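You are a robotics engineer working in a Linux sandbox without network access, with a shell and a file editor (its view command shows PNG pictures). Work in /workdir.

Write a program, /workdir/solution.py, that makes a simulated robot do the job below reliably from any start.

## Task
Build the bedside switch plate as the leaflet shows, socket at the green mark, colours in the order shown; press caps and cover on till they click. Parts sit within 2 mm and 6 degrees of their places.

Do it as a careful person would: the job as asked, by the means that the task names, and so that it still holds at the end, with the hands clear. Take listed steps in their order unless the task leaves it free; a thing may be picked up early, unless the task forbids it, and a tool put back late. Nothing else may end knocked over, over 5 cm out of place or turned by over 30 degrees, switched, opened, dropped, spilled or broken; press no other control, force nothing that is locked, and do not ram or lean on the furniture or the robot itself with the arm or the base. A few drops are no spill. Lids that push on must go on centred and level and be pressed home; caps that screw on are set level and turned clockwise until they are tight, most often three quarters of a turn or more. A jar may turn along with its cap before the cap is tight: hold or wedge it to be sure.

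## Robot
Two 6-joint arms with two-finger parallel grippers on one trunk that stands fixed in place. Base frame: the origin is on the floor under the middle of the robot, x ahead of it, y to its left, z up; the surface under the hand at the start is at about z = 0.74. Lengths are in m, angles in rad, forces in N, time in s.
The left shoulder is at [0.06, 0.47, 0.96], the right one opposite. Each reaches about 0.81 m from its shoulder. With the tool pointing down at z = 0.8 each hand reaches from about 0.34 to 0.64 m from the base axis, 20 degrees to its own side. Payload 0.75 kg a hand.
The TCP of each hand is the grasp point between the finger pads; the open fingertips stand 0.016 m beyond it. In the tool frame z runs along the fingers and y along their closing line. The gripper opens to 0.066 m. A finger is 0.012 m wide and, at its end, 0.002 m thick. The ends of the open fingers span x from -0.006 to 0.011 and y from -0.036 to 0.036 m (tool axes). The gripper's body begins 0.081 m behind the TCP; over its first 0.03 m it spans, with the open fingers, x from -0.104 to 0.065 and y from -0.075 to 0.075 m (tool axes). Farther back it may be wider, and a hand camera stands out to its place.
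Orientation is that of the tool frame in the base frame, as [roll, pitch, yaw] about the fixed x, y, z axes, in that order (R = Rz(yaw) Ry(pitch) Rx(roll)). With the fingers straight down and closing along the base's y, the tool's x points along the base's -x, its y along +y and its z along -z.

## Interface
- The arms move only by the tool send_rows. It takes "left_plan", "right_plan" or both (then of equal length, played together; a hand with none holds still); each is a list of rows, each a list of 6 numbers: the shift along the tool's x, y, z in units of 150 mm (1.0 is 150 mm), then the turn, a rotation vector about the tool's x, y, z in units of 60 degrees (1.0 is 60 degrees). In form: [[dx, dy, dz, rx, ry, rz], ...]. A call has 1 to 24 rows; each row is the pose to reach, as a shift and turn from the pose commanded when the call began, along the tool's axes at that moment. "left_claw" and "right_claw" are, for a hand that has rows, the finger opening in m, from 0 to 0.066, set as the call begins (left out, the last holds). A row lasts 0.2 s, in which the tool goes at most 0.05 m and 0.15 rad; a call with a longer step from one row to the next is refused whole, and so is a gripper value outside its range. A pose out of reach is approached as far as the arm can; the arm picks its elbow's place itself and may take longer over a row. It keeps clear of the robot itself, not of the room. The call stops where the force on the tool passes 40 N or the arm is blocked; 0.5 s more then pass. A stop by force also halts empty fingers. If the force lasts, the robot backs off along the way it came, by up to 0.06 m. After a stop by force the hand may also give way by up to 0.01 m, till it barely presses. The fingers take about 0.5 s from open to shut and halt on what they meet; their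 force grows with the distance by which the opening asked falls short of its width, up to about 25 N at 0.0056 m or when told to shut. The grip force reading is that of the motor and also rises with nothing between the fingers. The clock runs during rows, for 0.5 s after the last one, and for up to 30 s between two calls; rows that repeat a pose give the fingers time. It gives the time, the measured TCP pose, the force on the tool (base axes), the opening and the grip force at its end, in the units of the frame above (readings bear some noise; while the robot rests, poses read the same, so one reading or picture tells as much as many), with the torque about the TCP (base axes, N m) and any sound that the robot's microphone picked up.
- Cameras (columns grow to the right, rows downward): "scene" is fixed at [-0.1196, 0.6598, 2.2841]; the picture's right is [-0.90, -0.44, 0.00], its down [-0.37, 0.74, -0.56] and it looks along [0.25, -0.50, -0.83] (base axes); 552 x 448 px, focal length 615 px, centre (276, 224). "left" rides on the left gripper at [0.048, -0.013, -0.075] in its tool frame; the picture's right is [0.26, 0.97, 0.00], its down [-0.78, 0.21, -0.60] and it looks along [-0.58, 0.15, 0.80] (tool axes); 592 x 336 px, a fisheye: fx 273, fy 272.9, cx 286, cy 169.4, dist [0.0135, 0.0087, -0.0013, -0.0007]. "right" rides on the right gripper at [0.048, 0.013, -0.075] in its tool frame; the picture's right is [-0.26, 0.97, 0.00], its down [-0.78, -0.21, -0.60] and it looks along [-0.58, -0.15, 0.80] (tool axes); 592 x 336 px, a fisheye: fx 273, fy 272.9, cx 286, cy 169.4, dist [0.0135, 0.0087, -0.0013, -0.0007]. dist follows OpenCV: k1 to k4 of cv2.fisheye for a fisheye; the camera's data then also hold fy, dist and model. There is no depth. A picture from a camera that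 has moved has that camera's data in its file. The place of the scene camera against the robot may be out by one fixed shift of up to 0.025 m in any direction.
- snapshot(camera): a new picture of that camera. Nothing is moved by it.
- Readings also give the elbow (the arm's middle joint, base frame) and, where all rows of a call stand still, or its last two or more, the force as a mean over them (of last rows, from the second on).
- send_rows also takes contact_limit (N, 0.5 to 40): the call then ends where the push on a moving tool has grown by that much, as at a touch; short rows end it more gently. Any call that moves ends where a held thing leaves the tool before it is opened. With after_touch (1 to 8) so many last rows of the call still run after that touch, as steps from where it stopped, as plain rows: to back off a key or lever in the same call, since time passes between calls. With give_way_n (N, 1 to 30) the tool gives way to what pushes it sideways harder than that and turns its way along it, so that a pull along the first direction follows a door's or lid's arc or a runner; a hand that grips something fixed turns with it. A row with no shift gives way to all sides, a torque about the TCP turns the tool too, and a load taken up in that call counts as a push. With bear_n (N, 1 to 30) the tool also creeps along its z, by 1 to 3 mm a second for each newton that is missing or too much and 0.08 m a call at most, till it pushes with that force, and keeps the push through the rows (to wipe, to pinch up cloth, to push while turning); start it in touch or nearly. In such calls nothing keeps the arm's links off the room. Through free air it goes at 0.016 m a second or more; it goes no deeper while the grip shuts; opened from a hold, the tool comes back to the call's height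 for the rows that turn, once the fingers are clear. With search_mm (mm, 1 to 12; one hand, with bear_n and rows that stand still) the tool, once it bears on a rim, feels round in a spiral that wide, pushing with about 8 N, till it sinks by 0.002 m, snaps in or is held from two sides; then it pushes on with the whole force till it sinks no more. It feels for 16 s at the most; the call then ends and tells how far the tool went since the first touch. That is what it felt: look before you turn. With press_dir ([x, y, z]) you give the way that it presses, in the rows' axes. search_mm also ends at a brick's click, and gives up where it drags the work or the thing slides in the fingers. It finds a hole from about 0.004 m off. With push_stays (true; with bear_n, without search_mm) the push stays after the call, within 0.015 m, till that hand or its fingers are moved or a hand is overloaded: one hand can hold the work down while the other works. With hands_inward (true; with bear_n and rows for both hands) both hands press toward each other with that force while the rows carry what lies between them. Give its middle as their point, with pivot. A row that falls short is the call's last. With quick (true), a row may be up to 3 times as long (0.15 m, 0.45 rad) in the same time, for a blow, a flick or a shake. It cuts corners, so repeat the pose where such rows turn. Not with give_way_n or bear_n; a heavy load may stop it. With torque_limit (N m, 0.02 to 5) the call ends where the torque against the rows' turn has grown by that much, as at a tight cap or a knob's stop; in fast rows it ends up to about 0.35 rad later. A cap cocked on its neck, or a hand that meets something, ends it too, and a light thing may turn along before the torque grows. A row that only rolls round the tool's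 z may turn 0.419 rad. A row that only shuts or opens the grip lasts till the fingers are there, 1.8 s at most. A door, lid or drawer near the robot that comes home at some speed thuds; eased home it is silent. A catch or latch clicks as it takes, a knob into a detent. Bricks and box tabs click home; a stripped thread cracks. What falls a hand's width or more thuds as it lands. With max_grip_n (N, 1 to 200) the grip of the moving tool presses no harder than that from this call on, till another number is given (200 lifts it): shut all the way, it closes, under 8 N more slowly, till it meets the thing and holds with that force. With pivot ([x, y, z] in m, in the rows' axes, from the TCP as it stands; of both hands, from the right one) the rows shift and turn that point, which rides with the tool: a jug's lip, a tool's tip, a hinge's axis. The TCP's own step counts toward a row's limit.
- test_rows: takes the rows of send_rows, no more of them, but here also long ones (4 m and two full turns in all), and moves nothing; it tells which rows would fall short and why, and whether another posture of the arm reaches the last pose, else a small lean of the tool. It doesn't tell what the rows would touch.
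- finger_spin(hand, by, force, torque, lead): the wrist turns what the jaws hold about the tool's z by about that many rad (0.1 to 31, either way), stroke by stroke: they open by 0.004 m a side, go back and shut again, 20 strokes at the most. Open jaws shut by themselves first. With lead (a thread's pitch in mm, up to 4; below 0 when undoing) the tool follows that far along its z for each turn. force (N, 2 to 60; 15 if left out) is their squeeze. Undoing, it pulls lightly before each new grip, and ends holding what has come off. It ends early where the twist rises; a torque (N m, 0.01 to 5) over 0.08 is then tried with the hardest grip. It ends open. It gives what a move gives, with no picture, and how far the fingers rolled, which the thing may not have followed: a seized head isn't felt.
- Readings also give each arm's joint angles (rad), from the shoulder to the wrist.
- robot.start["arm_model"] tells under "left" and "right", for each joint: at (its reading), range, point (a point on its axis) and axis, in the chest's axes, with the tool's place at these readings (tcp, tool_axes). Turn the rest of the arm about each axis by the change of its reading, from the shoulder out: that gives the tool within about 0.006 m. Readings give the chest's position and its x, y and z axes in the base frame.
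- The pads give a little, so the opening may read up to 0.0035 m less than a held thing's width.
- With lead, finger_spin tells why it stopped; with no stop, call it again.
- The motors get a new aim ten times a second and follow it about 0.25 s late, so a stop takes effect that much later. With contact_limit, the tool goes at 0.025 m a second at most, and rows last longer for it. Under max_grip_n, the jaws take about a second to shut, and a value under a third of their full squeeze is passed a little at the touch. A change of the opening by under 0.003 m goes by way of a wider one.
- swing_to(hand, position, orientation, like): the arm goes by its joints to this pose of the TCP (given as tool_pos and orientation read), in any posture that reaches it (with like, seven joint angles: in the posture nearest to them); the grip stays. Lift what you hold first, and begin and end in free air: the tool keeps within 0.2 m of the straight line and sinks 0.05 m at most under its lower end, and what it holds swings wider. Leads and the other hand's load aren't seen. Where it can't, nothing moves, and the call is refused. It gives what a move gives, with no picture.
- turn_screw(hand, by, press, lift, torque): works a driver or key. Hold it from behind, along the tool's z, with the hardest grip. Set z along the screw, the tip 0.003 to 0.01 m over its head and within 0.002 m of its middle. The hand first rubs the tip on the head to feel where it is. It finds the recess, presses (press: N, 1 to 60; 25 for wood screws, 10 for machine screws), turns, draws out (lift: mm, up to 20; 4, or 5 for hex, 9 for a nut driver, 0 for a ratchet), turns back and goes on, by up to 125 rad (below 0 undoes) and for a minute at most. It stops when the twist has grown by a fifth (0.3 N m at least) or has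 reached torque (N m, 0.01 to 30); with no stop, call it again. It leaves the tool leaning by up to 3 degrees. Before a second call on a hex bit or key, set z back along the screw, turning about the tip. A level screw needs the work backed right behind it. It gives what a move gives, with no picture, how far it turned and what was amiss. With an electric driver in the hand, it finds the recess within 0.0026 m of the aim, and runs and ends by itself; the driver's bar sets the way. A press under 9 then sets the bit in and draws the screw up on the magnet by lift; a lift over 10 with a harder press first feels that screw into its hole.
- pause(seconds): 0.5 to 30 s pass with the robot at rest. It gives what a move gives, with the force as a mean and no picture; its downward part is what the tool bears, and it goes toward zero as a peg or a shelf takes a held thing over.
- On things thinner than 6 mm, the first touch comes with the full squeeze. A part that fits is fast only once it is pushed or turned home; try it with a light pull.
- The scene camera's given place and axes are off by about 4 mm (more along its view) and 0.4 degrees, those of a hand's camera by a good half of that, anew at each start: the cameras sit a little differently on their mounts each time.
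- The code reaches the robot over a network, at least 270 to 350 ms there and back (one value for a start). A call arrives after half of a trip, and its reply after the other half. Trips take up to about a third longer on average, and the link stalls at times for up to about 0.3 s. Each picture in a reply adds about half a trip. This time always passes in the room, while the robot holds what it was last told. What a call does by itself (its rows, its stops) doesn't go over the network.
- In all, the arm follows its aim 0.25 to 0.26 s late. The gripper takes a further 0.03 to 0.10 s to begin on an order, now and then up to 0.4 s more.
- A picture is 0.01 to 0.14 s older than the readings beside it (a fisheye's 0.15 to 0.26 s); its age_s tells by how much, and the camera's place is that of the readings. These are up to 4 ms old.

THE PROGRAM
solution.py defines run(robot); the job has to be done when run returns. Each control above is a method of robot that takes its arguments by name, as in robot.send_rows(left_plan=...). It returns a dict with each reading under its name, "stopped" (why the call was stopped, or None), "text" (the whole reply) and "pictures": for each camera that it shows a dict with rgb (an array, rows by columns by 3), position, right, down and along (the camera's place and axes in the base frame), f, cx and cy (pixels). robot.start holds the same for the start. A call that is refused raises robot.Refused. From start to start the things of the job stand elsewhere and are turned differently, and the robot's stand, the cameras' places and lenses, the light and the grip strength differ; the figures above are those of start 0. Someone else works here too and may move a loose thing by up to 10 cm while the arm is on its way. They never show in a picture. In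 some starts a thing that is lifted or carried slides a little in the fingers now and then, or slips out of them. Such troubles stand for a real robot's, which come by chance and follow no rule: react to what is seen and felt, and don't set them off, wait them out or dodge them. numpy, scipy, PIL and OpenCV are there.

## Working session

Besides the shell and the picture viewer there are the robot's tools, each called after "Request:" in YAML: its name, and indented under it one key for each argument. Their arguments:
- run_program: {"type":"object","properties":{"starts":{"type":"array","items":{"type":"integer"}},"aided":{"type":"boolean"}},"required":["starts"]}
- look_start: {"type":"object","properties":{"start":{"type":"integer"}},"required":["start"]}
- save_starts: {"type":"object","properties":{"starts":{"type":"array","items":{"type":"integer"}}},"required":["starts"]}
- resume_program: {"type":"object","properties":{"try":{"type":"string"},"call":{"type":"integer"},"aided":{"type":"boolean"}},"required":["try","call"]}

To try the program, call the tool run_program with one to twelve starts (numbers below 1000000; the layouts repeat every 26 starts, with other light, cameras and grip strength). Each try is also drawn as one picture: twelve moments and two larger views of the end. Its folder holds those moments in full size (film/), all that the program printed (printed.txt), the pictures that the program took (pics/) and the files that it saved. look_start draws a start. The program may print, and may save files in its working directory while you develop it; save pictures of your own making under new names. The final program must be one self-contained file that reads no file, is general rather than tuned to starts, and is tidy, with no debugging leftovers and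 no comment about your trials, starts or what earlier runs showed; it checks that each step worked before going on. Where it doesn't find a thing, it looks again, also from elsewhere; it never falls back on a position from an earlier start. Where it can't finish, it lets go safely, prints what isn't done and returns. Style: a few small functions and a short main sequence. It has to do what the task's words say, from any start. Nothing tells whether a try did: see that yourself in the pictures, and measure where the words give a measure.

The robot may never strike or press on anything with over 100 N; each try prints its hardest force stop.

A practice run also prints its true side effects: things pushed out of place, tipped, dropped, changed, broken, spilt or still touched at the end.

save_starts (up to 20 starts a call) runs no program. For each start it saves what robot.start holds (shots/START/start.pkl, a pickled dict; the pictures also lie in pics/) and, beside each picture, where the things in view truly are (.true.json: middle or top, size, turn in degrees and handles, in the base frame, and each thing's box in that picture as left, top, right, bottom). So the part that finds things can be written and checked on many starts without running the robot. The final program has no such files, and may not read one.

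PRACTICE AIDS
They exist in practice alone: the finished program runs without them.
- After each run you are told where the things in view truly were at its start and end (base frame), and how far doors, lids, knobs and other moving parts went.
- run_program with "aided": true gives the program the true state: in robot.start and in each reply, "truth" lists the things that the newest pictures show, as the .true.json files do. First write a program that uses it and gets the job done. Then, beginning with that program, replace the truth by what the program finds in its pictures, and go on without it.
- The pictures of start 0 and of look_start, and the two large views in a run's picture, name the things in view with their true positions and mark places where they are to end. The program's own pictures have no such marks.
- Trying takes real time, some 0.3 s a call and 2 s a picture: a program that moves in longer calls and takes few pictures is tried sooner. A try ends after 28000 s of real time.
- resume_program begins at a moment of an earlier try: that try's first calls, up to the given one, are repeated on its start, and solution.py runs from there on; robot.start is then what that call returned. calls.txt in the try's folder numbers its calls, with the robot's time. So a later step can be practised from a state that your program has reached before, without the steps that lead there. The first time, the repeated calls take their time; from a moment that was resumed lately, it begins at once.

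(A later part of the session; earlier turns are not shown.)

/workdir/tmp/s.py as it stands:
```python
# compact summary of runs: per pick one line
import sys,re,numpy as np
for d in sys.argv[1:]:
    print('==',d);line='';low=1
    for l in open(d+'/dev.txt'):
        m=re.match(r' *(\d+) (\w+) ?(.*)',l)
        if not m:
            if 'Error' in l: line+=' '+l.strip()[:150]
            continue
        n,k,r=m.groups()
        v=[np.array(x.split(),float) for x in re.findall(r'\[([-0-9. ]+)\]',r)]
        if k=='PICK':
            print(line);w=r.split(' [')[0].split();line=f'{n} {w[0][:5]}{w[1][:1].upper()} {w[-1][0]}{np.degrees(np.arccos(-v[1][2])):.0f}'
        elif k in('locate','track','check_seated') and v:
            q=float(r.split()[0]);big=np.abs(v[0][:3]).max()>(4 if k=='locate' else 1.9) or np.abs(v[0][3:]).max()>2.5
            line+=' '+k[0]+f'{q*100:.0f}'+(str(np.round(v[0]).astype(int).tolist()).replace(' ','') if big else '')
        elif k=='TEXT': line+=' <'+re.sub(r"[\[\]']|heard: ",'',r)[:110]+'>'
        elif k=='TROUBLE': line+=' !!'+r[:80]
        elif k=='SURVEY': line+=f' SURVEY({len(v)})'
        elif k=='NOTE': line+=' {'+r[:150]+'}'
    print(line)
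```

Request:
run_program:
  starts: [0,1,2,4,5,6,7,8,9,10]
  aided: true

```text
start 0: the program ran to its end; ended at 8 s after 5 calls; force stops 0; side effects: none; picture: runs/013_start0/film.png
truly, at the start (base frame, m): grid frame middle [0.321, -0.034, 0.754], turned -89.0 degrees; wide socket module middle [0.576, -0.003, 0.757], turned -110.0 degrees; pilot lamp module middle [0.507, -0.001, 0.757], turned -91.0 degrees; switch module middle [0.486, 0.063, 0.757], turned -85.0 degrees; switch module middle [0.423, 0.041, 0.757], turned -85.0 degrees; switch module middle [0.435, 0.176, 0.757], turned -83.0 degrees; switch module middle [0.366, 0.131, 0.757], turned -49.0 degrees; switch module middle [0.511, 0.136, 0.757], turned -89.0 degrees; socket face middle [0.488, -0.482, 0.746], turned -101.0 degrees; orange lens middle [0.42, -0.453, 0.746], turned -91.0 degrees; red rocker middle [0.407, -0.535, 0.746], turned -84.0 degrees; black rocker middle [0.488, -0.427, 0.746], turned -97.0 degrees; white rocker middle [0.263, -0.499, 0.746], turned -116.0 degrees; blue rocker middle [0.536, -0.553, 0.746], turned -100.0 degrees; black rocker middle [0.428, -0.372, 0.746], turned -124.0 degrees; cover plate middle [0.324, -0.332, 0.757], turned -92.0 degrees
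truly, at the end (base frame, m): grid frame middle [0.321, -0.034, 0.754], turned -89.0 degrees; wide socket module middle [0.576, -0.003, 0.757], turned -110.0 degrees; pilot lamp module middle [0.507, -0.001, 0.757], turned -91.0 degrees; switch module middle [0.486, 0.063, 0.757], turned -85.0 degrees; switch module middle [0.423, 0.041, 0.757], turned -85.0 degrees; switch module middle [0.435, 0.176, 0.757], turned -83.0 degrees; switch module middle [0.366, 0.131, 0.757], turned -49.0 degrees; switch module middle [0.511, 0.136, 0.757], turned -89.0 degrees; socket face middle [0.488, -0.482, 0.746], turned -101.0 degrees; orange lens middle [0.42, -0.453, 0.746], turned -91.0 degrees; red rocker middle [0.407, -0.535, 0.746], turned -84.0 degrees; black rocker middle [0.488, -0.427, 0.746], turned -97.0 degrees; white rocker middle [0.263, -0.499, 0.746], turned -116.0 degrees; blue rocker middle [0.536, -0.553, 0.746], turned -100.0 degrees; black rocker middle [0.428, -0.372, 0.746], turned -124.0 degrees; cover plate middle [0.324, -0.332, 0.757], turned -92.0 degrees
EXC Trouble("out of the right arm's reach")

start 1: the program ran to its end; ended at 1042 s after 531 calls; force stops 0; side effects: none; picture: runs/013_start1/film.png
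truly, at the start (base frame, m): grid frame middle [0.286, -0.048, 0.754], turned -90.0 degrees; wide socket module middle [0.635, 0.041, 0.757], turned -108.0 degrees; pilot lamp module middle [0.546, 0.045, 0.757], turned -122.0 degrees; switch module middle [0.423, -0.013, 0.757], turned -72.0 degrees; switch module middle [0.466, 0.081, 0.757], turned -94.0 degrees; switch module middle [0.403, 0.099, 0.757], turned -95.0 degrees; switch module middle [0.435, 0.174, 0.757], turned -99.0 degrees; switch module middle [0.508, 0.19, 0.757], turned -88.0 degrees; socket face middle [0.522, -0.464, 0.746], turned -73.0 degrees; orange lens middle [0.428, -0.46, 0.746], turned -81.0 degrees; red rocker middle [0.44, -0.552, 0.746], turned -78.0 degrees; black rocker middle [0.513, -0.404, 0.746], turned -80.0 degrees; white rocker middle [0.373, -0.519, 0.746], turned -90.0 degrees; blue rocker middle [0.546, -0.545, 0.746], turned -83.0 degrees; black rocker middle [0.437, -0.364, 0.746], turned -92.0 degrees; cover plate middle [0.315, -0.326, 0.757], turned -99.0 degrees
truly, at the end (base frame, m): grid frame middle [0.484, -0.19, 0.794], turned -90.0 degrees; pilot lamp module middle [0.484, -0.267, 0.79], turned -90.0 degrees; switch module middle [0.484, -0.223, 0.79], turned -90.0 degrees; switch module middle [0.484, -0.201, 0.79], turned -90.0 degrees; switch module middle [0.484, -0.245, 0.79], turned -90.0 degrees; switch module middle [0.484, -0.179, 0.79], turned -90.0 degrees; socket face middle [0.484, -0.123, 0.805], turned -90.0 degrees; orange lens middle [0.428, -0.46, 0.746], turned -81.0 degrees; red rocker middle [0.484, -0.156, 0.805], turned -90.0 degrees; black rocker middle [0.484, -0.245, 0.805], turned -90.0 degrees; white rocker middle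 [0.484, -0.201, 0.805], turned -90.0 degrees; blue rocker middle [0.546, -0.545, 0.746], turned -83.0 degrees; black rocker middle [0.484, -0.179, 0.805], turned -90.0 degrees; cover plate middle [0.485, -0.19, 0.802], turned -90.0 degrees; frame rest middle [0.315, -0.326, 0.746], turned -99.0 degrees; blue dispenser pump head middle [0.405, 0.32, 0.896], slid to -0.0 (shut 0.0, open 0.011)
truly, parts that move: blue dispenser pump head slides from 0 (shut) to 11 (open) mm: -0 at the start, -0 to -0 on the way, -0 at the end

start 2: the program ran to its end; ended at 993 s after 527 calls; force stops 0; side effects: none; picture: runs/013_start2/film.png
truly, at the start (base frame, m): grid frame middle [0.308, -0.065, 0.754], turned -87.0 degrees; wide socket module middle [0.509, 0.1, 0.757], turned -92.0 degrees; pilot lamp module middle [0.492, 0.039, 0.757], turned -51.0 degrees; switch module middle [0.423, -0.026, 0.757], turned -79.0 degrees; switch module middle [0.41, 0.059, 0.757], turned -83.0 degrees; switch module middle [0.41, 0.146, 0.757], turned -106.0 degrees; switch module middle [0.347, 0.146, 0.757], turned -81.0 degrees; switch module middle [0.614, 0.165, 0.757], turned -84.0 degrees; socket face middle [0.596, -0.476, 0.746], turned -110.0 degrees; orange lens middle [0.451, -0.45, 0.746], turned -65.0 degrees; red rocker middle [0.528, -0.497, 0.746], turned -85.0 degrees; black rocker middle [0.521, -0.384, 0.746], turned -104.0 degrees; white rocker middle [0.401, -0.532, 0.746], turned -118.0 degrees; blue rocker middle [0.517, -0.587, 0.746], turned -98.0 degrees; black rocker middle [0.407, -0.366, 0.746], turned -95.0 degrees; cover plate middle [0.309, -0.342, 0.757], turned -93.0 degrees
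truly, at the end (base frame, m): grid frame middle [0.484, -0.19, 0.794], turned -90.0 degrees; wide socket module middle [0.484, -0.123, 0.79], turned -90.0 degrees; pilot lamp module middle [0.485, -0.267, 0.79], turned -90.0 degrees; switch module middle [0.485, -0.156, 0.79], turned -90.0 degrees; switch module middle [0.484, -0.201, 0.79], turned -90.0 degrees; switch module middle [0.484, -0.245, 0.79], turned -90.0 degrees; switch module middle [0.484, -0.179, 0.79], turned -90.0 degrees; switch module middle [0.484, -0.223, 0.79], turned -90.0 degrees; socket face middle [0.484, -0.123, 0.805], turned -90.0 degrees; orange lens middle [0.485, -0.267, 0.805], turned -90.0 degrees; red rocker middle [0.528, -0.497, 0.746], turned -85.0 degrees; black rocker middle [0.484, -0.179, 0.805], turned -90.0 degrees; white rocker middle [0.484, -0.201, 0.805], turned -90.0 degrees; blue rocker middle [0.484, -0.223, 0.805], turned -90.0 degrees; black rocker middle [0.484, -0.245, 0.805], turned -90.0 degrees; cover plate middle [0.485, -0.19, 0.802], turned -90.0 degrees
truly, parts that move: blue dispenser pump head slides from 0 (shut) to 11 (open) mm: -0 at the start, -0 to -0 on the way, -0 at the end

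start 4: the program ran to its end; ended at 834 s after 437 calls; force stops 0; side effects: none; picture: runs/013_start4/film.png
truly, at the start (base frame, m): grid frame middle [0.286, -0.027, 0.754], turned -92.0 degrees; wide socket module middle [0.518, 0.069, 0.757], turned -88.0 degrees; pilot lamp module middle [0.511, -0.002, 0.757], turned -89.0 degrees; switch module middle [0.432, 0.012, 0.757], turned -70.0 degrees; switch module middle [0.387, 0.068, 0.757], turned -96.0 degrees; switch module middle [0.45, 0.107, 0.757], turned -95.0 degrees; switch module middle [0.385, 0.165, 0.757], turned -54.0 degrees; switch module middle [0.625, 0.033, 0.757], turned -64.0 degrees; socket face middle [0.528, -0.485, 0.746], turned -90.0 degrees; orange lens middle [0.435, -0.437, 0.746], turned -63.0 degrees; red rocker middle [0.432, -0.489, 0.746], turned -90.0 degrees; black rocker middle [0.495, -0.376, 0.746], turned -111.0 degrees; white rocker middle [0.3, -0.489, 0.746], turned -88.0 degrees; blue rocker middle [0.446, -0.552, 0.746], turned -104.0 degrees; black rocker middle [0.433, -0.354, 0.746], turned -94.0 degrees; cover plate middle [0.318, -0.312, 0.757], turned -97.0 degrees
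truly, at the end (base frame, m): grid frame middle [0.485, -0.19, 0.794], turned -90.0 degrees; pilot lamp module middle [0.486, -0.268, 0.79], turned -90.0 degrees; switch module middle [0.486, -0.246, 0.79], turned -90.0 degrees; switch module middle [0.485, -0.157, 0.79], turned -90.0 degrees; socket face middle [0.485, -0.123, 0.805], turned -90.0 degrees; orange lens middle [0.435, -0.437, 0.746], turned -63.0 degrees; red rocker middle [0.432, -0.489, 0.746], turned -90.0 degrees; black rocker middle [0.486, -0.179, 0.805], turned -90.0 degrees; white rocker middle [0.485, -0.202, 0.805], turned -90.0 degrees; blue rocker middle [0.486, -0.224, 0.805], turned -90.0 degrees; black rocker middle [0.486, -0.246, 0.805], turned -90.0 degrees; cover plate middle [0.318, -0.312, 0.757], turned -97.0 degrees; blue dispenser pump head middle [0.405, 0.32, 0.896], slid to -0.0 (shut 0.0, open 0.011); leaflet middle [0.685, -0.224, 0.873], turned -82.0 degrees; blue dispenser pump middle [0.405, 0.325, 0.811], turned -90.0 degrees; frame rest middle [0.318, -0.312, 0.746], turned -97.0 degrees
truly, parts that move: blue dispenser pump head slides from 0 (shut) to 11 (open) mm: -0 at the start, -0 to -0 on the way, -0 at the end
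EXC Trouble('it does not sit in its place')

start 5: the program ran to its end; ended at 989 s after 526 calls; force stops 0; side effects: none; picture: runs/013_start5/film.png
truly, at the start (base frame, m): grid frame middle [0.321, -0.048, 0.754], turned -86.0 degrees; wide socket module middle [0.506, 0.094, 0.757], turned -86.0 degrees; pilot lamp module middle [0.514, -0.004, 0.757], turned -83.0 degrees; switch module middle [0.437, 0.019, 0.757], turned -100.0 degrees; switch module middle [0.435, 0.066, 0.757], turned -97.0 degrees; switch module middle [0.412, 0.143, 0.757], turned -112.0 degrees; switch module middle [0.341, 0.169, 0.757], turned -77.0 degrees; switch module middle [0.501, 0.199, 0.757], turned -77.0 degrees; socket face middle [0.603, -0.42, 0.746], turned -67.0 degrees; orange lens middle [0.417, -0.439, 0.746], turned -96.0 degrees; red rocker middle [0.434, -0.511, 0.746], turned -82.0 degrees; black rocker middle [0.491, -0.435, 0.746], turned -115.0 degrees; white rocker middle [0.311, -0.497, 0.746], turned -84.0 degrees; blue rocker middle [0.639, -0.543, 0.746], turned -82.0 degrees; black rocker middle [0.452, -0.384, 0.746], turned -96.0 degrees; cover plate middle [0.314, -0.324, 0.757], turned -85.0 degrees
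truly, at the end (base frame, m): grid frame middle [0.485, -0.19, 0.794], turned -90.0 degrees; wide socket module middle [0.485, -0.124, 0.79], turned -90.0 degrees; pilot lamp module middle [0.484, -0.268, 0.79], turned -90.0 degrees; switch module middle [0.484, -0.223, 0.79], turned -90.0 degrees; switch module middle [0.485, -0.178, 0.79], turned -90.0 degrees; switch module middle [0.484, -0.201, 0.79], turned -90.0 degrees; switch module middle [0.485, -0.246, 0.79], turned -90.0 degrees; switch module middle [0.485, -0.157, 0.79], turned -90.0 degrees; socket face middle [0.485, -0.124, 0.805], turned -90.0 degrees; orange lens middle [0.417, -0.439, 0.746], turned -96.0 degrees; red rocker middle [0.434, -0.511, 0.746], turned -82.0 degrees; black rocker middle [0.485, -0.178, 0.805], turned -90.0 degrees; white rocker middle [0.484, -0.201, 0.805], turned -90.0 degrees; blue rocker middle [0.484, -0.223, 0.805], turned -89.0 degrees; black rocker middle [0.485, -0.246, 0.805], turned -90.0 degrees; cover plate middle [0.485, -0.19, 0.802], turned -90.0 degrees
truly, parts that move: blue dispenser pump head slides from 0 (shut) to 11 (open) mm: -0 at the start, -0 to -0 on the way, -0 at the end; green dispenser pump head slides from 0 (shut) to 11 (open) mm: -0 at the start, -0 to -0 on the way, -0 at the end

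start 6: the program ran to its end; ended at 1129 s after 582 calls; force stops 0; side effects: none; picture: runs/013_start6/film.png
truly, at the start (base frame, m): grid frame middle [0.306, -0.027, 0.754], turned -96.0 degrees; wide socket module middle [0.575, 0.078, 0.757], turned -75.0 degrees; pilot lamp module middle [0.515, -0.003, 0.757], turned -84.0 degrees; switch module middle [0.432, 0.023, 0.757], turned -102.0 degrees; switch module middle [0.411, 0.082, 0.757], turned -124.0 degrees; switch module middle [0.502, 0.097, 0.757], turned -74.0 degrees; switch module middle [0.393, 0.168, 0.757], turned -76.0 degrees; switch module middle [0.471, 0.175, 0.757], turned -117.0 degrees; socket face middle [0.499, -0.485, 0.746], turned -88.0 degrees; orange lens middle [0.457, -0.435, 0.746], turned -95.0 degrees; red rocker middle [0.428, -0.56, 0.746], turned -104.0 degrees; black rocker middle [0.5, -0.393, 0.746], turned -90.0 degrees; white rocker middle [0.396, -0.495, 0.746], turned -85.0 degrees; blue rocker middle [0.638, -0.476, 0.746], turned -107.0 degrees; black rocker middle [0.425, -0.39, 0.746], turned -94.0 degrees; cover plate middle [0.323, -0.345, 0.757], turned -91.0 degrees
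truly, at the end (base frame, m): grid frame middle [0.485, -0.19, 0.794], turned -90.0 degrees; pilot lamp module middle [0.485, -0.267, 0.79], turned -90.0 degrees; switch module middle [0.486, -0.245, 0.79], turned -90.0 degrees; socket face middle [0.486, -0.122, 0.805], turned -90.0 degrees; orange lens middle [0.457, -0.435, 0.746], turned -95.0 degrees; red rocker middle [0.485, -0.156, 0.805], turned -90.0 degrees; black rocker middle [0.486, -0.178, 0.805], turned -90.0 degrees; white rocker middle [0.486, -0.2, 0.805], turned -90.0 degrees; blue rocker middle [0.486, -0.222, 0.805], turned -90.0 degrees; black rocker middle [0.486, -0.245, 0.805], turned -90.0 degrees; cover plate middle [0.323, -0.345, 0.757], turned -91.0 degrees; blue dispenser pump head middle [0.405, 0.32, 0.896], slid to -0.0 (shut 0.0, open 0.011); blue dispenser pump middle [0.405, 0.325, 0.811], turned -90.0 degrees; brass thumb nut middle [0.295, 0.32, 0.747], turned 90.0 degrees; black dispenser pump head middle [0.475, 0.32, 0.896], slid to -0.0 (shut 0.0, open 0.011); brass thumb nut middle [0.295, 0.39, 0.747], turned 90.0 degrees
truly, parts that move: blue dispenser pump head slides from 0 (shut) to 11 (open) mm: -0 at the start, -0 to -0 on the way, -0 at the end; black dispenser pump head slides from 0 (shut) to 11 (open) mm: -0 at the start, -0 to -0 on the way, -0 at the end
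EXC Trouble('no hand reaches it')

start 7: the program ran to its end; ended at 931 s after 487 calls; force stops 0; side effects: none; picture: runs/013_start7/film.png
truly, at the start (base frame, m): grid frame middle [0.288, -0.025, 0.754], turned -90.0 degrees; wide socket module middle [0.575, 0.059, 0.757], turned -102.0 degrees; pilot lamp module middle [0.514, -0.018, 0.757], turned -76.0 degrees; switch module middle [0.395, 0.007, 0.757], turned -117.0 degrees; switch module middle [0.474, 0.07, 0.757], turned -124.0 degrees; switch module middle [0.449, 0.154, 0.757], turned -92.0 degrees; switch module middle [0.368, 0.137, 0.757], turned -108.0 degrees; switch module middle [0.611, 0.125, 0.757], turned -103.0 degrees; socket face middle [0.521, -0.452, 0.746], turned -104.0 degrees; orange lens middle [0.45, -0.449, 0.746], turned -116.0 degrees; red rocker middle [0.447, -0.535, 0.746], turned -109.0 degrees; black rocker middle [0.564, -0.381, 0.746], turned -79.0 degrees; white rocker middle [0.35, -0.509, 0.746], turned -114.0 degrees; blue rocker middle [0.609, -0.497, 0.746], turned -121.0 degrees; black rocker middle [0.446, -0.384, 0.746], turned -77.0 degrees; cover plate middle [0.302, -0.346, 0.757], turned -93.0 degrees
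truly, at the end (base frame, m): grid frame middle [0.486, -0.19, 0.794], turned -90.0 degrees; wide socket module middle [0.486, -0.122, 0.79], turned -90.0 degrees; pilot lamp module middle [0.485, -0.268, 0.79], turned -90.0 degrees; switch module middle [0.486, -0.2, 0.79], turned -90.0 degrees; switch module middle [0.485, -0.156, 0.79], turned -90.0 degrees; switch module middle [0.485, -0.245, 0.79], turned -90.0 degrees; switch module middle [0.486, -0.222, 0.79], turned -90.0 degrees; switch module middle [0.486, -0.178, 0.79], turned -90.0 degrees; socket face middle [0.486, -0.122, 0.805], turned -90.0 degrees; orange lens middle [0.485, -0.268, 0.805], turned -90.0 degrees; red rocker middle [0.447, -0.535, 0.746], turned -109.0 degrees; black rocker middle [0.486, -0.178, 0.805], turned -90.0 degrees; white rocker middle [0.486, -0.2, 0.805], turned -91.0 degrees; blue rocker middle [0.486, -0.222, 0.805], turned -90.0 degrees; black rocker middle [0.485, -0.245, 0.805], turned -90.0 degrees; cover plate middle [0.485, -0.19, 0.802], turned -91.0 degrees
truly, parts that move: blue dispenser pump head slides from 0 (shut) to 11 (open) mm: -0 at the start, -0 to -0 on the way, -0 at the end; green dispenser pump head slides from 0 (shut) to 11 (open) mm: -0 at the start, -0 to -0 on the way, -0 at the end

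start 8: the program ran to its end; ended at 214 s after 99 calls; force stops 0; side effects: sw socket is still touched; picture: runs/013_start8/film.png
truly, at the start (base frame, m): grid frame middle [0.282, -0.054, 0.754], turned -91.0 degrees; wide socket module middle [0.496, 0.081, 0.757], turned -93.0 degrees; pilot lamp module middle [0.519, 0.001, 0.757], turned -87.0 degrees; switch module middle [0.44, -0.014, 0.757], turned -114.0 degrees; switch module middle [0.431, 0.057, 0.757], turned -101.0 degrees; switch module middle [0.433, 0.114, 0.757], turned -96.0 degrees; switch module middle [0.352, 0.138, 0.757], turned -62.0 degrees; switch module middle [0.611, 0.118, 0.757], turned -71.0 degrees; socket face middle [0.611, -0.435, 0.746], turned -75.0 degrees; orange lens middle [0.525, -0.498, 0.746], turned -82.0 degrees; red rocker middle [0.386, -0.547, 0.746], turned -103.0 degrees; black rocker middle [0.51, -0.438, 0.746], turned -64.0 degrees; white rocker middle [0.44, -0.482, 0.746], turned -108.0 degrees; blue rocker middle [0.569, -0.56, 0.746], turned -121.0 degrees; black rocker middle [0.503, -0.369, 0.746], turned -74.0 degrees; cover plate middle [0.319, -0.314, 0.757], turned -94.0 degrees
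truly, at the end (base frame, m): grid frame middle [0.485, -0.19, 0.794], turned -90.0 degrees; wide socket module middle [0.486, -0.119, 0.827], turned -90.0 degrees; pilot lamp module middle [0.519, 0.001, 0.757], turned -87.0 degrees; switch module middle [0.433, 0.114, 0.757], turned -96.0 degrees; switch module middle [0.352, 0.138, 0.757], turned -62.0 degrees; switch module middle [0.611, 0.118, 0.757], turned -71.0 degrees; socket face middle [0.611, -0.435, 0.746], turned -75.0 degrees; orange lens middle [0.525, -0.498, 0.746], turned -82.0 degrees; red rocker middle [0.386, -0.547, 0.746], turned -103.0 degrees; black rocker middle [0.51, -0.438, 0.746], turned -64.0 degrees; white rocker middle [0.44, -0.482, 0.746], turned -108.0 degrees; blue rocker middle [0.569, -0.56, 0.746], turned -121.0 degrees; black rocker middle [0.503, -0.369, 0.746], turned -74.0 degrees; cover plate middle [0.319, -0.314, 0.757], turned -94.0 degrees; leaflet middle [0.673, -0.154, 0.873], turned -86.0 degrees; blue dispenser pump head middle [0.405, 0.32, 0.896], slid to -0.0 (shut 0.0, open 0.011)
truly, parts that move: blue dispenser pump head slides from 0 (shut) to 11 (open) mm: -0 at the start, -0 to -0 on the way, -0 at the end
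EXC Trouble('it is not seen in the hand')

start 9: the program ran to its end; ended at 878 s after 467 calls; force stops 0; side effects: none; picture: runs/013_start9/film.png
truly, at the start (base frame, m): grid frame middle [0.302, -0.027, 0.754], turned -83.0 degrees; wide socket module middle [0.627, -0.011, 0.757], turned -116.0 degrees; pilot lamp module middle [0.547, -0.009, 0.757], turned -83.0 degrees; switch module middle [0.424, -0.003, 0.757], turned -85.0 degrees; switch module middle [0.424, 0.076, 0.757], turned -66.0 degrees; switch module middle [0.432, 0.168, 0.757], turned -121.0 degrees; switch module middle [0.311, 0.147, 0.757], turned -74.0 degrees; switch module middle [0.63, 0.14, 0.757], turned -102.0 degrees; socket face middle [0.515, -0.473, 0.746], turned -67.0 degrees; orange lens middle [0.405, -0.465, 0.746], turned -79.0 degrees; red rocker middle [0.449, -0.562, 0.746], turned -76.0 degrees; black rocker middle [0.542, -0.409, 0.746], turned -95.0 degrees; white rocker middle [0.27, -0.496, 0.746], turned -92.0 degrees; blue rocker middle [0.382, -0.529, 0.746], turned -120.0 degrees; black rocker middle [0.437, -0.361, 0.746], turned -103.0 degrees; cover plate middle [0.308, -0.321, 0.757], turned -88.0 degrees
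truly, at the end (base frame, m): grid frame middle [0.485, -0.19, 0.794], turned -90.0 degrees; pilot lamp module middle [0.485, -0.267, 0.79], turned -90.0 degrees; switch module middle [0.485, -0.245, 0.79], turned -90.0 degrees; socket face middle [0.486, -0.123, 0.805], turned -90.0 degrees; orange lens middle [0.485, -0.267, 0.805], turned -90.0 degrees; red rocker middle [0.485, -0.156, 0.805], turned -90.0 degrees; black rocker middle [0.485, -0.245, 0.805], turned -90.0 degrees; white rocker middle [0.485, -0.201, 0.805], turned -90.0 degrees; blue rocker middle [0.485, -0.223, 0.805], turned -90.0 degrees; black rocker middle [0.485, -0.178, 0.805], turned -90.0 degrees; cover plate middle [0.485, -0.19, 0.802], turned -90.0 degrees; frame rest middle [0.308, -0.321, 0.746], turned -88.0 degrees; blue dispenser pump head middle [0.405, 0.32, 0.896], slid to -0.0 (shut 0.0, open 0.011); blue dispenser pump middle [0.405, 0.325, 0.811], turned -90.0 degrees; brass thumb nut middle [0.295, 0.32, 0.747], turned 90.0 degrees; black dispenser pump head middle [0.475, 0.32, 0.896], slid to -0.0 (shut 0.0, open 0.011)
truly, parts that move: blue dispenser pump head slides from 0 (shut) to 11 (open) mm: -0 at the start, -0 to -0 on the way, -0 at the end; black dispenser pump head slides from 0 (shut) to 11 (open) mm: -0 at the start, -0 to -0 on the way, -0 at the end

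start 10: the program ran to its end; ended at 592 s after 343 calls; force stops 0; side effects: sw face is still touched; picture: runs/013_start10/film.png
truly, at the start (base frame, m): grid frame middle [0.306, -0.079, 0.754], turned -80.0 degrees; wide socket module middle [0.524, 0.079, 0.757], turned -96.0 degrees; pilot lamp module middle [0.456, 0.057, 0.757], turned -101.0 degrees; switch module middle [0.443, 0.008, 0.757], turned -78.0 degrees; switch module middle [0.37, 0.075, 0.757], turned -111.0 degrees; switch module middle [0.303, 0.071, 0.757], turned -94.0 degrees; switch module middle [0.419, 0.193, 0.757], turned -92.0 degrees; switch module middle [0.61, 0.043, 0.757], turned -120.0 degrees; socket face middle [0.5, -0.458, 0.746], turned -98.0 degrees; orange lens middle [0.427, -0.433, 0.746], turned -83.0 degrees; red rocker middle [0.413, -0.496, 0.746], turned -119.0 degrees; black rocker middle [0.504, -0.368, 0.746], turned -98.0 degrees; white rocker middle [0.323, -0.505, 0.746], turned -90.0 degrees; blue rocker middle [0.597, -0.567, 0.746], turned -84.0 degrees; black rocker middle [0.406, -0.39, 0.746], turned -89.0 degrees; cover plate middle [0.302, -0.339, 0.757], turned -87.0 degrees
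truly, at the end (base frame, m): grid frame middle [0.485, -0.191, 0.794], turned -90.0 degrees; wide socket module middle [0.485, -0.124, 0.79], turned -89.0 degrees; switch module middle [0.486, -0.223, 0.79], turned -90.0 degrees; switch module middle [0.486, -0.201, 0.79], turned -90.0 degrees; switch module middle [0.485, -0.179, 0.79], turned -89.0 degrees; switch module middle [0.485, -0.157, 0.79], turned -89.0 degrees; socket face middle [0.486, -0.119, 0.813], turned 179.0 degrees; blue rocker middle [0.597, -0.567, 0.746], turned -84.0 degrees; cover plate middle [0.302, -0.339, 0.757], turned -87.0 degrees; blue dispenser pump head middle [0.405, 0.32, 0.896], slid to -0.0 (shut 0.0, open 0.011); frame rest middle [0.306, -0.079, 0.746], turned -80.0 degrees; blue dispenser pump middle [0.405, 0.325, 0.811], turned -90.0 degrees; brass thumb nut middle [0.295, 0.32, 0.747], turned 90.0 degrees; leaflet middle [0.677, -0.273, 0.873], turned -99.0 degrees; black dispenser pump head middle [0.475, 0.32, 0.896], slid to -0.0 (shut 0.0, open 0.011); brass thumb nut middle [0.295, 0.39, 0.747], turned 90.0 degrees
truly, parts that move: blue dispenser pump head slides from 0 (shut) to 11 (open) mm: -0 at the start, -0 to -0 on the way, -0 at the end; black dispenser pump head slides from 0 (shut) to 11 (open) mm: -0 at the start, -0 to -0 on the way, -0 at the end
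EXC Trouble('it does not go in')
```

```bash
cd /workdir && cp solution.py tmp/sol_013.py; python3 tmp/s.py runs/013_* | grep -E '==|!!|SURVEY|pop|thud|cover|\[' | sed -E 's/( [tl][0-9]+)+( |$)/ /g' | cut -c1-200 | tr '\n' ';' | sed 's/==/\n==/g'; echo; python3 - <<'E'
import cv2,glob,numpy as np
ims=[]
for s in (1,2,4,5,6,7,8,9,10):
    f=sorted(glob.glob(f'/workdir/runs/013_start{s}/pics/*right.png'),key=lambda f:int(f.split('/')[-1].split('_')[0]))[-1]
    a=cv2.resize(cv2.imread(f)[::-1,::-1][:,100:492],None,fx=1,fy=1).copy();cv2.putText(a,str(s),(5,20),0,.7,(0,255,255),2);ims.append(a)
cv2.imwrite('/workdir/tmp/b.png',np.vstack([np.hstack(ims[i:i+3]) for i in (0,3,6)]))
E
```

```text
== runs/013_start0; !!out of the right arm's reach;
== runs/013_start1; SURVEY(8) SURVEY(16);63 sockeM l31[1,-2,-1,0,0,3] ;112 switcM r0 l76[0,0,0,0,0,3] c79;147 switcM r0 l73[0,-1,0,0,0,3] c80;182 switcM r0 l79[0,0,1,0,0,3] c77;203 switcM r8 l62[-14,-1,0,0,0,0] c76;223 switcM t65[-1,1,-3,0,-1,0] ;237 switcM r0 l34[0,-2,-1,0,0,-5] c76;277 lampM r0 l28[1,5,0,0,0,-2] c80;298 sockeF r0 l30[0,-2,0,0,0,-3] <snap> c73;318 redR r8 l25[-1,6,0,0,0,2] <snap> c61;338 blackR r0 l68[0,1,0,0,0,3] <snap> c51;378 blueR r0 !!it is no longer where it was seen l30[0,-3,0,0,0,-4] SURVEY(4);394 blueR r0 !!it is no longer where it was seen SURVEY(4);410 blueR r0 !!it is no longer where it was seen l34[3,-1,0,0,0,-5];432 orangL r0 !!it is no longer where it was seen SURVEY(3);450 orangL r0 !!it is no longer where it was seen SURVEY(2);468 orangL r0 l41[1,0,0,0,0,6] !!it is no longer where it was seen SURVEY(2) SURVEY(3);500 coverP r0 <snap> c69;
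== runs/013_start10; SURVEY(8) SURVEY(16);43 gridF r0 l31[-4,-5,0,0,0,5] c91;63 sockeM l26[-1,-3,0,0,0,6] t48[0,2,1,1,0,0] ;98 switcM l28[0,-2,0,0,0,-4] ;133 switcM l25[1,2,0,0,0,4] ;147 switcM r0 l34[-4,0,0,0,0,-1] c73;173 switcM r11 l27[0,1,0,0,0,-9] c74;193 switcM r11 t79[-5,0,0,0,0,0] c72;218 switcM r8 l29[1,1,0,0,0,-6] c79;243 lampM l29[-8,2,0,0,0,-6] ;257 lampM r0 l78[0,-1,0,0,0,-3] c77;278 sockeF r0 l43[-2,1,0,0,0,6] t70[0,0,2,0,0,0] t76[0,-1,-2,0,0,0] !!it does not go in;
== runs/013_start2; SURVEY(8) SURVEY(16);43 gridF r0 l86[6,1,1,0,0,0] c85;63 sockeM l34[0,1,0,0,0,-6] ;77 sockeM r0 !!it is no longer where it was seen SURVEY(15);97 sockeM r0 t43[1,1,1,1,-3,0] t38[2,0,1,0,-3,0] c52;118 switcM r0 l63[-1,0,0,0,0,-4] t71[-2,1,1,0,1,0] c75;138 switcM l21[1,-5,0,0,0,4] t62[-1,0,3,0,-1,0] ;152 switcM r0 l40[-3,-3,0,0,0,-4] c75;198 switcM l26[0,2,0,0,0,4] ;212 switcM r0 l38[1,1,0,0,0,-3] c72;238 switcM l50[-2,9,1,0,0,6] t66[-1,-1,2,0,0,-1] ;273 switcM l21[2,4,0,0,0,3] ;308 lampM l71[0,0,0,0,0,-3] ;322 lampM r0 l24[0,-2,0,0,0,-5] t71[0,0,-5,0,-1,0] c71;362 redR r0 !!it is no longer where it was seen l29[-1,-4,0,0,0,-4] SURVEY(6);378 redR r0 !!it is no longer where it was seen l32[-1,-2,0,0,0,6] SURVEY(7);394 redR r0 !!it is no longer where it was seen ;396 blackR r0 l69[0,1,1,0,0,3] <snap> c55;436 blueR r24 l42[5,0,0,0,0,-6] <snap> c84;456 blackR r0 l62[0,-1,0,0,0,4] <snap> c69;476 orangL r0 l85[0,0,0,0,0,-3] <snap> c73;496 coverP r0 <snap> c70;
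== runs/013_start4; SURVEY(8) SURVEY(16);43 gridF r0 l89[6,0,0,0,0,0] c88;73 sockeM l22[1,-1,0,0,0,8] ;87 sockeM r0 l22[-10,0,0,0,0,6] t49[2,1,2,0,-4,0] t51[-2,-1,-1,-1,4,0] c60;108 switcM l63[-21,-4,1,0,0,2] t72[2,0,1,0,-3,0] ;149 switcM r11 l35[-14,1,-1,0,0,-6] t73[-2,1,0,0,0,0] c70;169 switcM l62[3,0,-1,0,0,5] ;183 switcM r0 l20[10,-5,0,0,0,-1] c73;204 switcM l32[-2,-1,0,0,0,-10] ;218 switcM r0 l74[0,-1,1,0,0,3] t73[-4,1,0,0,0,0] c75;264 lampM l34[0,7,1,0,0,-1] ;278 lampM r0 l75[-1,-1,0,0,0,3] c80;299 sockeF r0 l37[-2,-1,0,0,0,-6] <snap> c72;320 redR r0 !!it is no longer where it was seen l68[0,0,0,0,0,-3] SURVEY(7);336 redR r0 !!it is no longer where it was seen SURVEY(7);352 redR r0 !!it is no longer where it was seen ;354 blackR r0 l30[0,1,0,0,0,5] <snap> c59;413 blackR r0 <snap> !!it does not sit in its place c65[0,1,5,0,2,0];
== runs/013_start5; SURVEY(8) SURVEY(16);68 sockeM l17[-2,-3,0,0,0,3] ;82 sockeM r0 t58[-1,1,-4,1,3,0] t62[-3,0,1,0,5,0] c53;108 switcM t60[0,0,-3,0,0,0];122 switcM r0 l30[1,-4,0,0,0,-5] c73;143 switcM l25[-10,-2,0,0,0,-3] ;157 switcM r0 l69[0,-1,0,0,0,-3] c73;178 switcM l29[-9,-2,0,0,0,-12] ;192 switcM r0 l71[0,-1,0,0,0,-3] c71;213 switcM r11 l65[-13,0,0,0,0,2] c69;233 switcM l16[0,-7,0,0,0,8] ;246 switcM r0 l30[0,-4,0,0,0,-6] c73;267 lampM r30 l32[-2,-2,0,0,0,4] ;281 lampM r0 l70[0,0,0,0,0,-3] c73;301 sockeF r0 l46[0,0,-1,0,0,4] <snap> c74;321 redR r0 !!it is no longer where it was seen SURVEY(7);339 redR r0 l34[3,0,0,0,0,7] !!it is no longer where it was seen SURVEY(7);357 redR r0 !!it is no longer where it was seen ;361 blackR r0 l46[-3,-10,0,0,0,4] <snap> c56;401 blueR r8 l43[-1,0,0,0,0,-4] <snap> c75;451 orangL r0 !!it is no longer where it was seen l33[2,-1,0,0,0,4] SURVEY(3);467 orangL r0 !!it is no longer where it was seen SURVEY(3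);483 orangL r0 !!it is no longer where it was seen ;485 coverP r0 <snap> c72;
== runs/013_start6; SURVEY(8) SURVEY(15);43 gridF r0 l40[0,-6,-1,0,0,-6] c88;77 sockeM r0 l23[0,-6,1,0,0,-2] t51[4,0,2,0,-7,0] t59[-4,0,-2,0,6,0] c73;118 switcM r0 l34[-11,2,0,0,0,-6] t76[5,0,-2,0,-10,0] t73[-5,0,1,0,9,0] c73;144 switcM l15[-4,7,0,0,0,6] ;158 switcM r0 l31[2,0,0,0,0,-5] c76;189 switcM l11[-2,-6,0,0,0,8] ;203 switcM r0 l25[0,-4,0,0,0,-3] c76;238 switcM r0 l31[2,2,0,0,0,-5] c77;259 switcM r11 l33[-5,-1,0,0,0,-11] t72[-4,0,0,0,0,0] c69;279 lampM r30 l32[2,4,0,0,0,6] ;293 lampM r0 t72[0,0,-2,0,0,0] c76 SURVEY(8);327 sockeF r0 !!it is no longer where it was seen l53[-2,-10,0,0,0,-1] SURVEY(7) SURVEY(8);357 sockeF r0 l30[-3,8,0,0,0,-5] t81[0,0,-4,0,0,0] <snap> c79;377 redR r11 l25[0,-2,0,0,0,-6] <snap> c54;407 blackR r0 l36[1,-3,0,0,0,-7] <snap> c52;472 blueR r0 l21[-1,0,0,0,0,3] <snap> c76;492 blackR r0 l28[0,-2,0,0,0,-5] <snap> c70;512 orangL r0 !!it is no longer where it was seen SURVEY(2);528 orangL r0 !!it is no longer where it was seen SURVEY(1);544 orangL r0 !!it is no longer where it was seen l37[-1,-2,0,0,0,3] SURVEY(2);560 coverP r0 l53[-2,13,2,0,0,0] !!it is no longer where it was seen SURVEY(2) !!no hand reaches it;
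== runs/013_start7; SURVEY(8) SURVEY(16);63 sockeM l38[-2,0,-1,0,0,-3] ;77 sockeM r0 l31[-2,5,1,0,0,1] c63;133 switcM l31[2,0,1,0,0,-5] t54[0,-2,-4,-4,1,1];193 switcM l33[2,-1,0,0,0,-3] ;207 switcM r0 t76[1,0,-2,0,-1,0] c76;228 switcM l25[-3,5,0,0,0,4] t45[0,-2,-2,3,1,0];263 lampM l31[5,0,0,0,0,-3] ;303 sockeF r0 t72[1,0,-4,0,-2,0] <snap> c69;323 redR r0 !!it is no longer where it was seen SURVEY(7);339 redR r0 !!it is no longer where it was seen l28[-1,1,0,0,0,-6] SURVEY(7);355 redR r0 !!it is no longer where it was seen ;377 whiteR r0 l37[0,4,0,0,0,-3] <snap> c87;396 blueR r0 t82[1,-1,0,0,-3,0] <snap> c75;416 blackR r0 l30[-1,6,0,0,0,-3] <snap> c63;436 orangL r0 l90[0,0,0,0,0,3] <snap> c68[0,0,0,0,3,1];456 coverP r0 <pop> <snap> c67;
== runs/013_start8; SURVEY(8) SURVEY(16);63 sockeM l63[0,0,1,0,0,3] ;77 sockeM r0 t36[4,-1,3,-1,-6,0] !!it is not seen in the hand ;
== runs/013_start9; SURVEY(8) SURVEY(16);63 sockeM r50 l25[0,-11,0,0,0,-6] t43[2,-1,-1,-4,-6,0] t46[-3,0,0,0,0,-1];76 sockeM r0 l25[0,-6,0,0,0,1] t51[-3,0,0,1,1,0] c61;96 switcM l34[1,-2,0,0,0,-8] ;111 switcM r0 c75[1,0,2,0,1,0];132 switcM l30[-1,-1,0,0,0,-6] t59[2,2,-1,0,-3,-1] ;167 switcM r11 t71[-3,0,0,0,0,1] c65;187 switcM l22[-1,1,0,0,0,3] t61[1,-2,0,-4,1,0];262 lampM r35 l31[2,8,0,0,0,6] ;296 sockeF r0 l54[-11,0,0,0,0,0] <snap> c71;316 redR r8 l26[1,5,0,0,0,5] <snap> c61;336 blackR r0 l72[0,0,0,0,0,3] <snap> c49;396 blackR r0 l76[0,-1,0,0,0,-3] <snap> c65;436 coverP r0 <snap> c71;
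```

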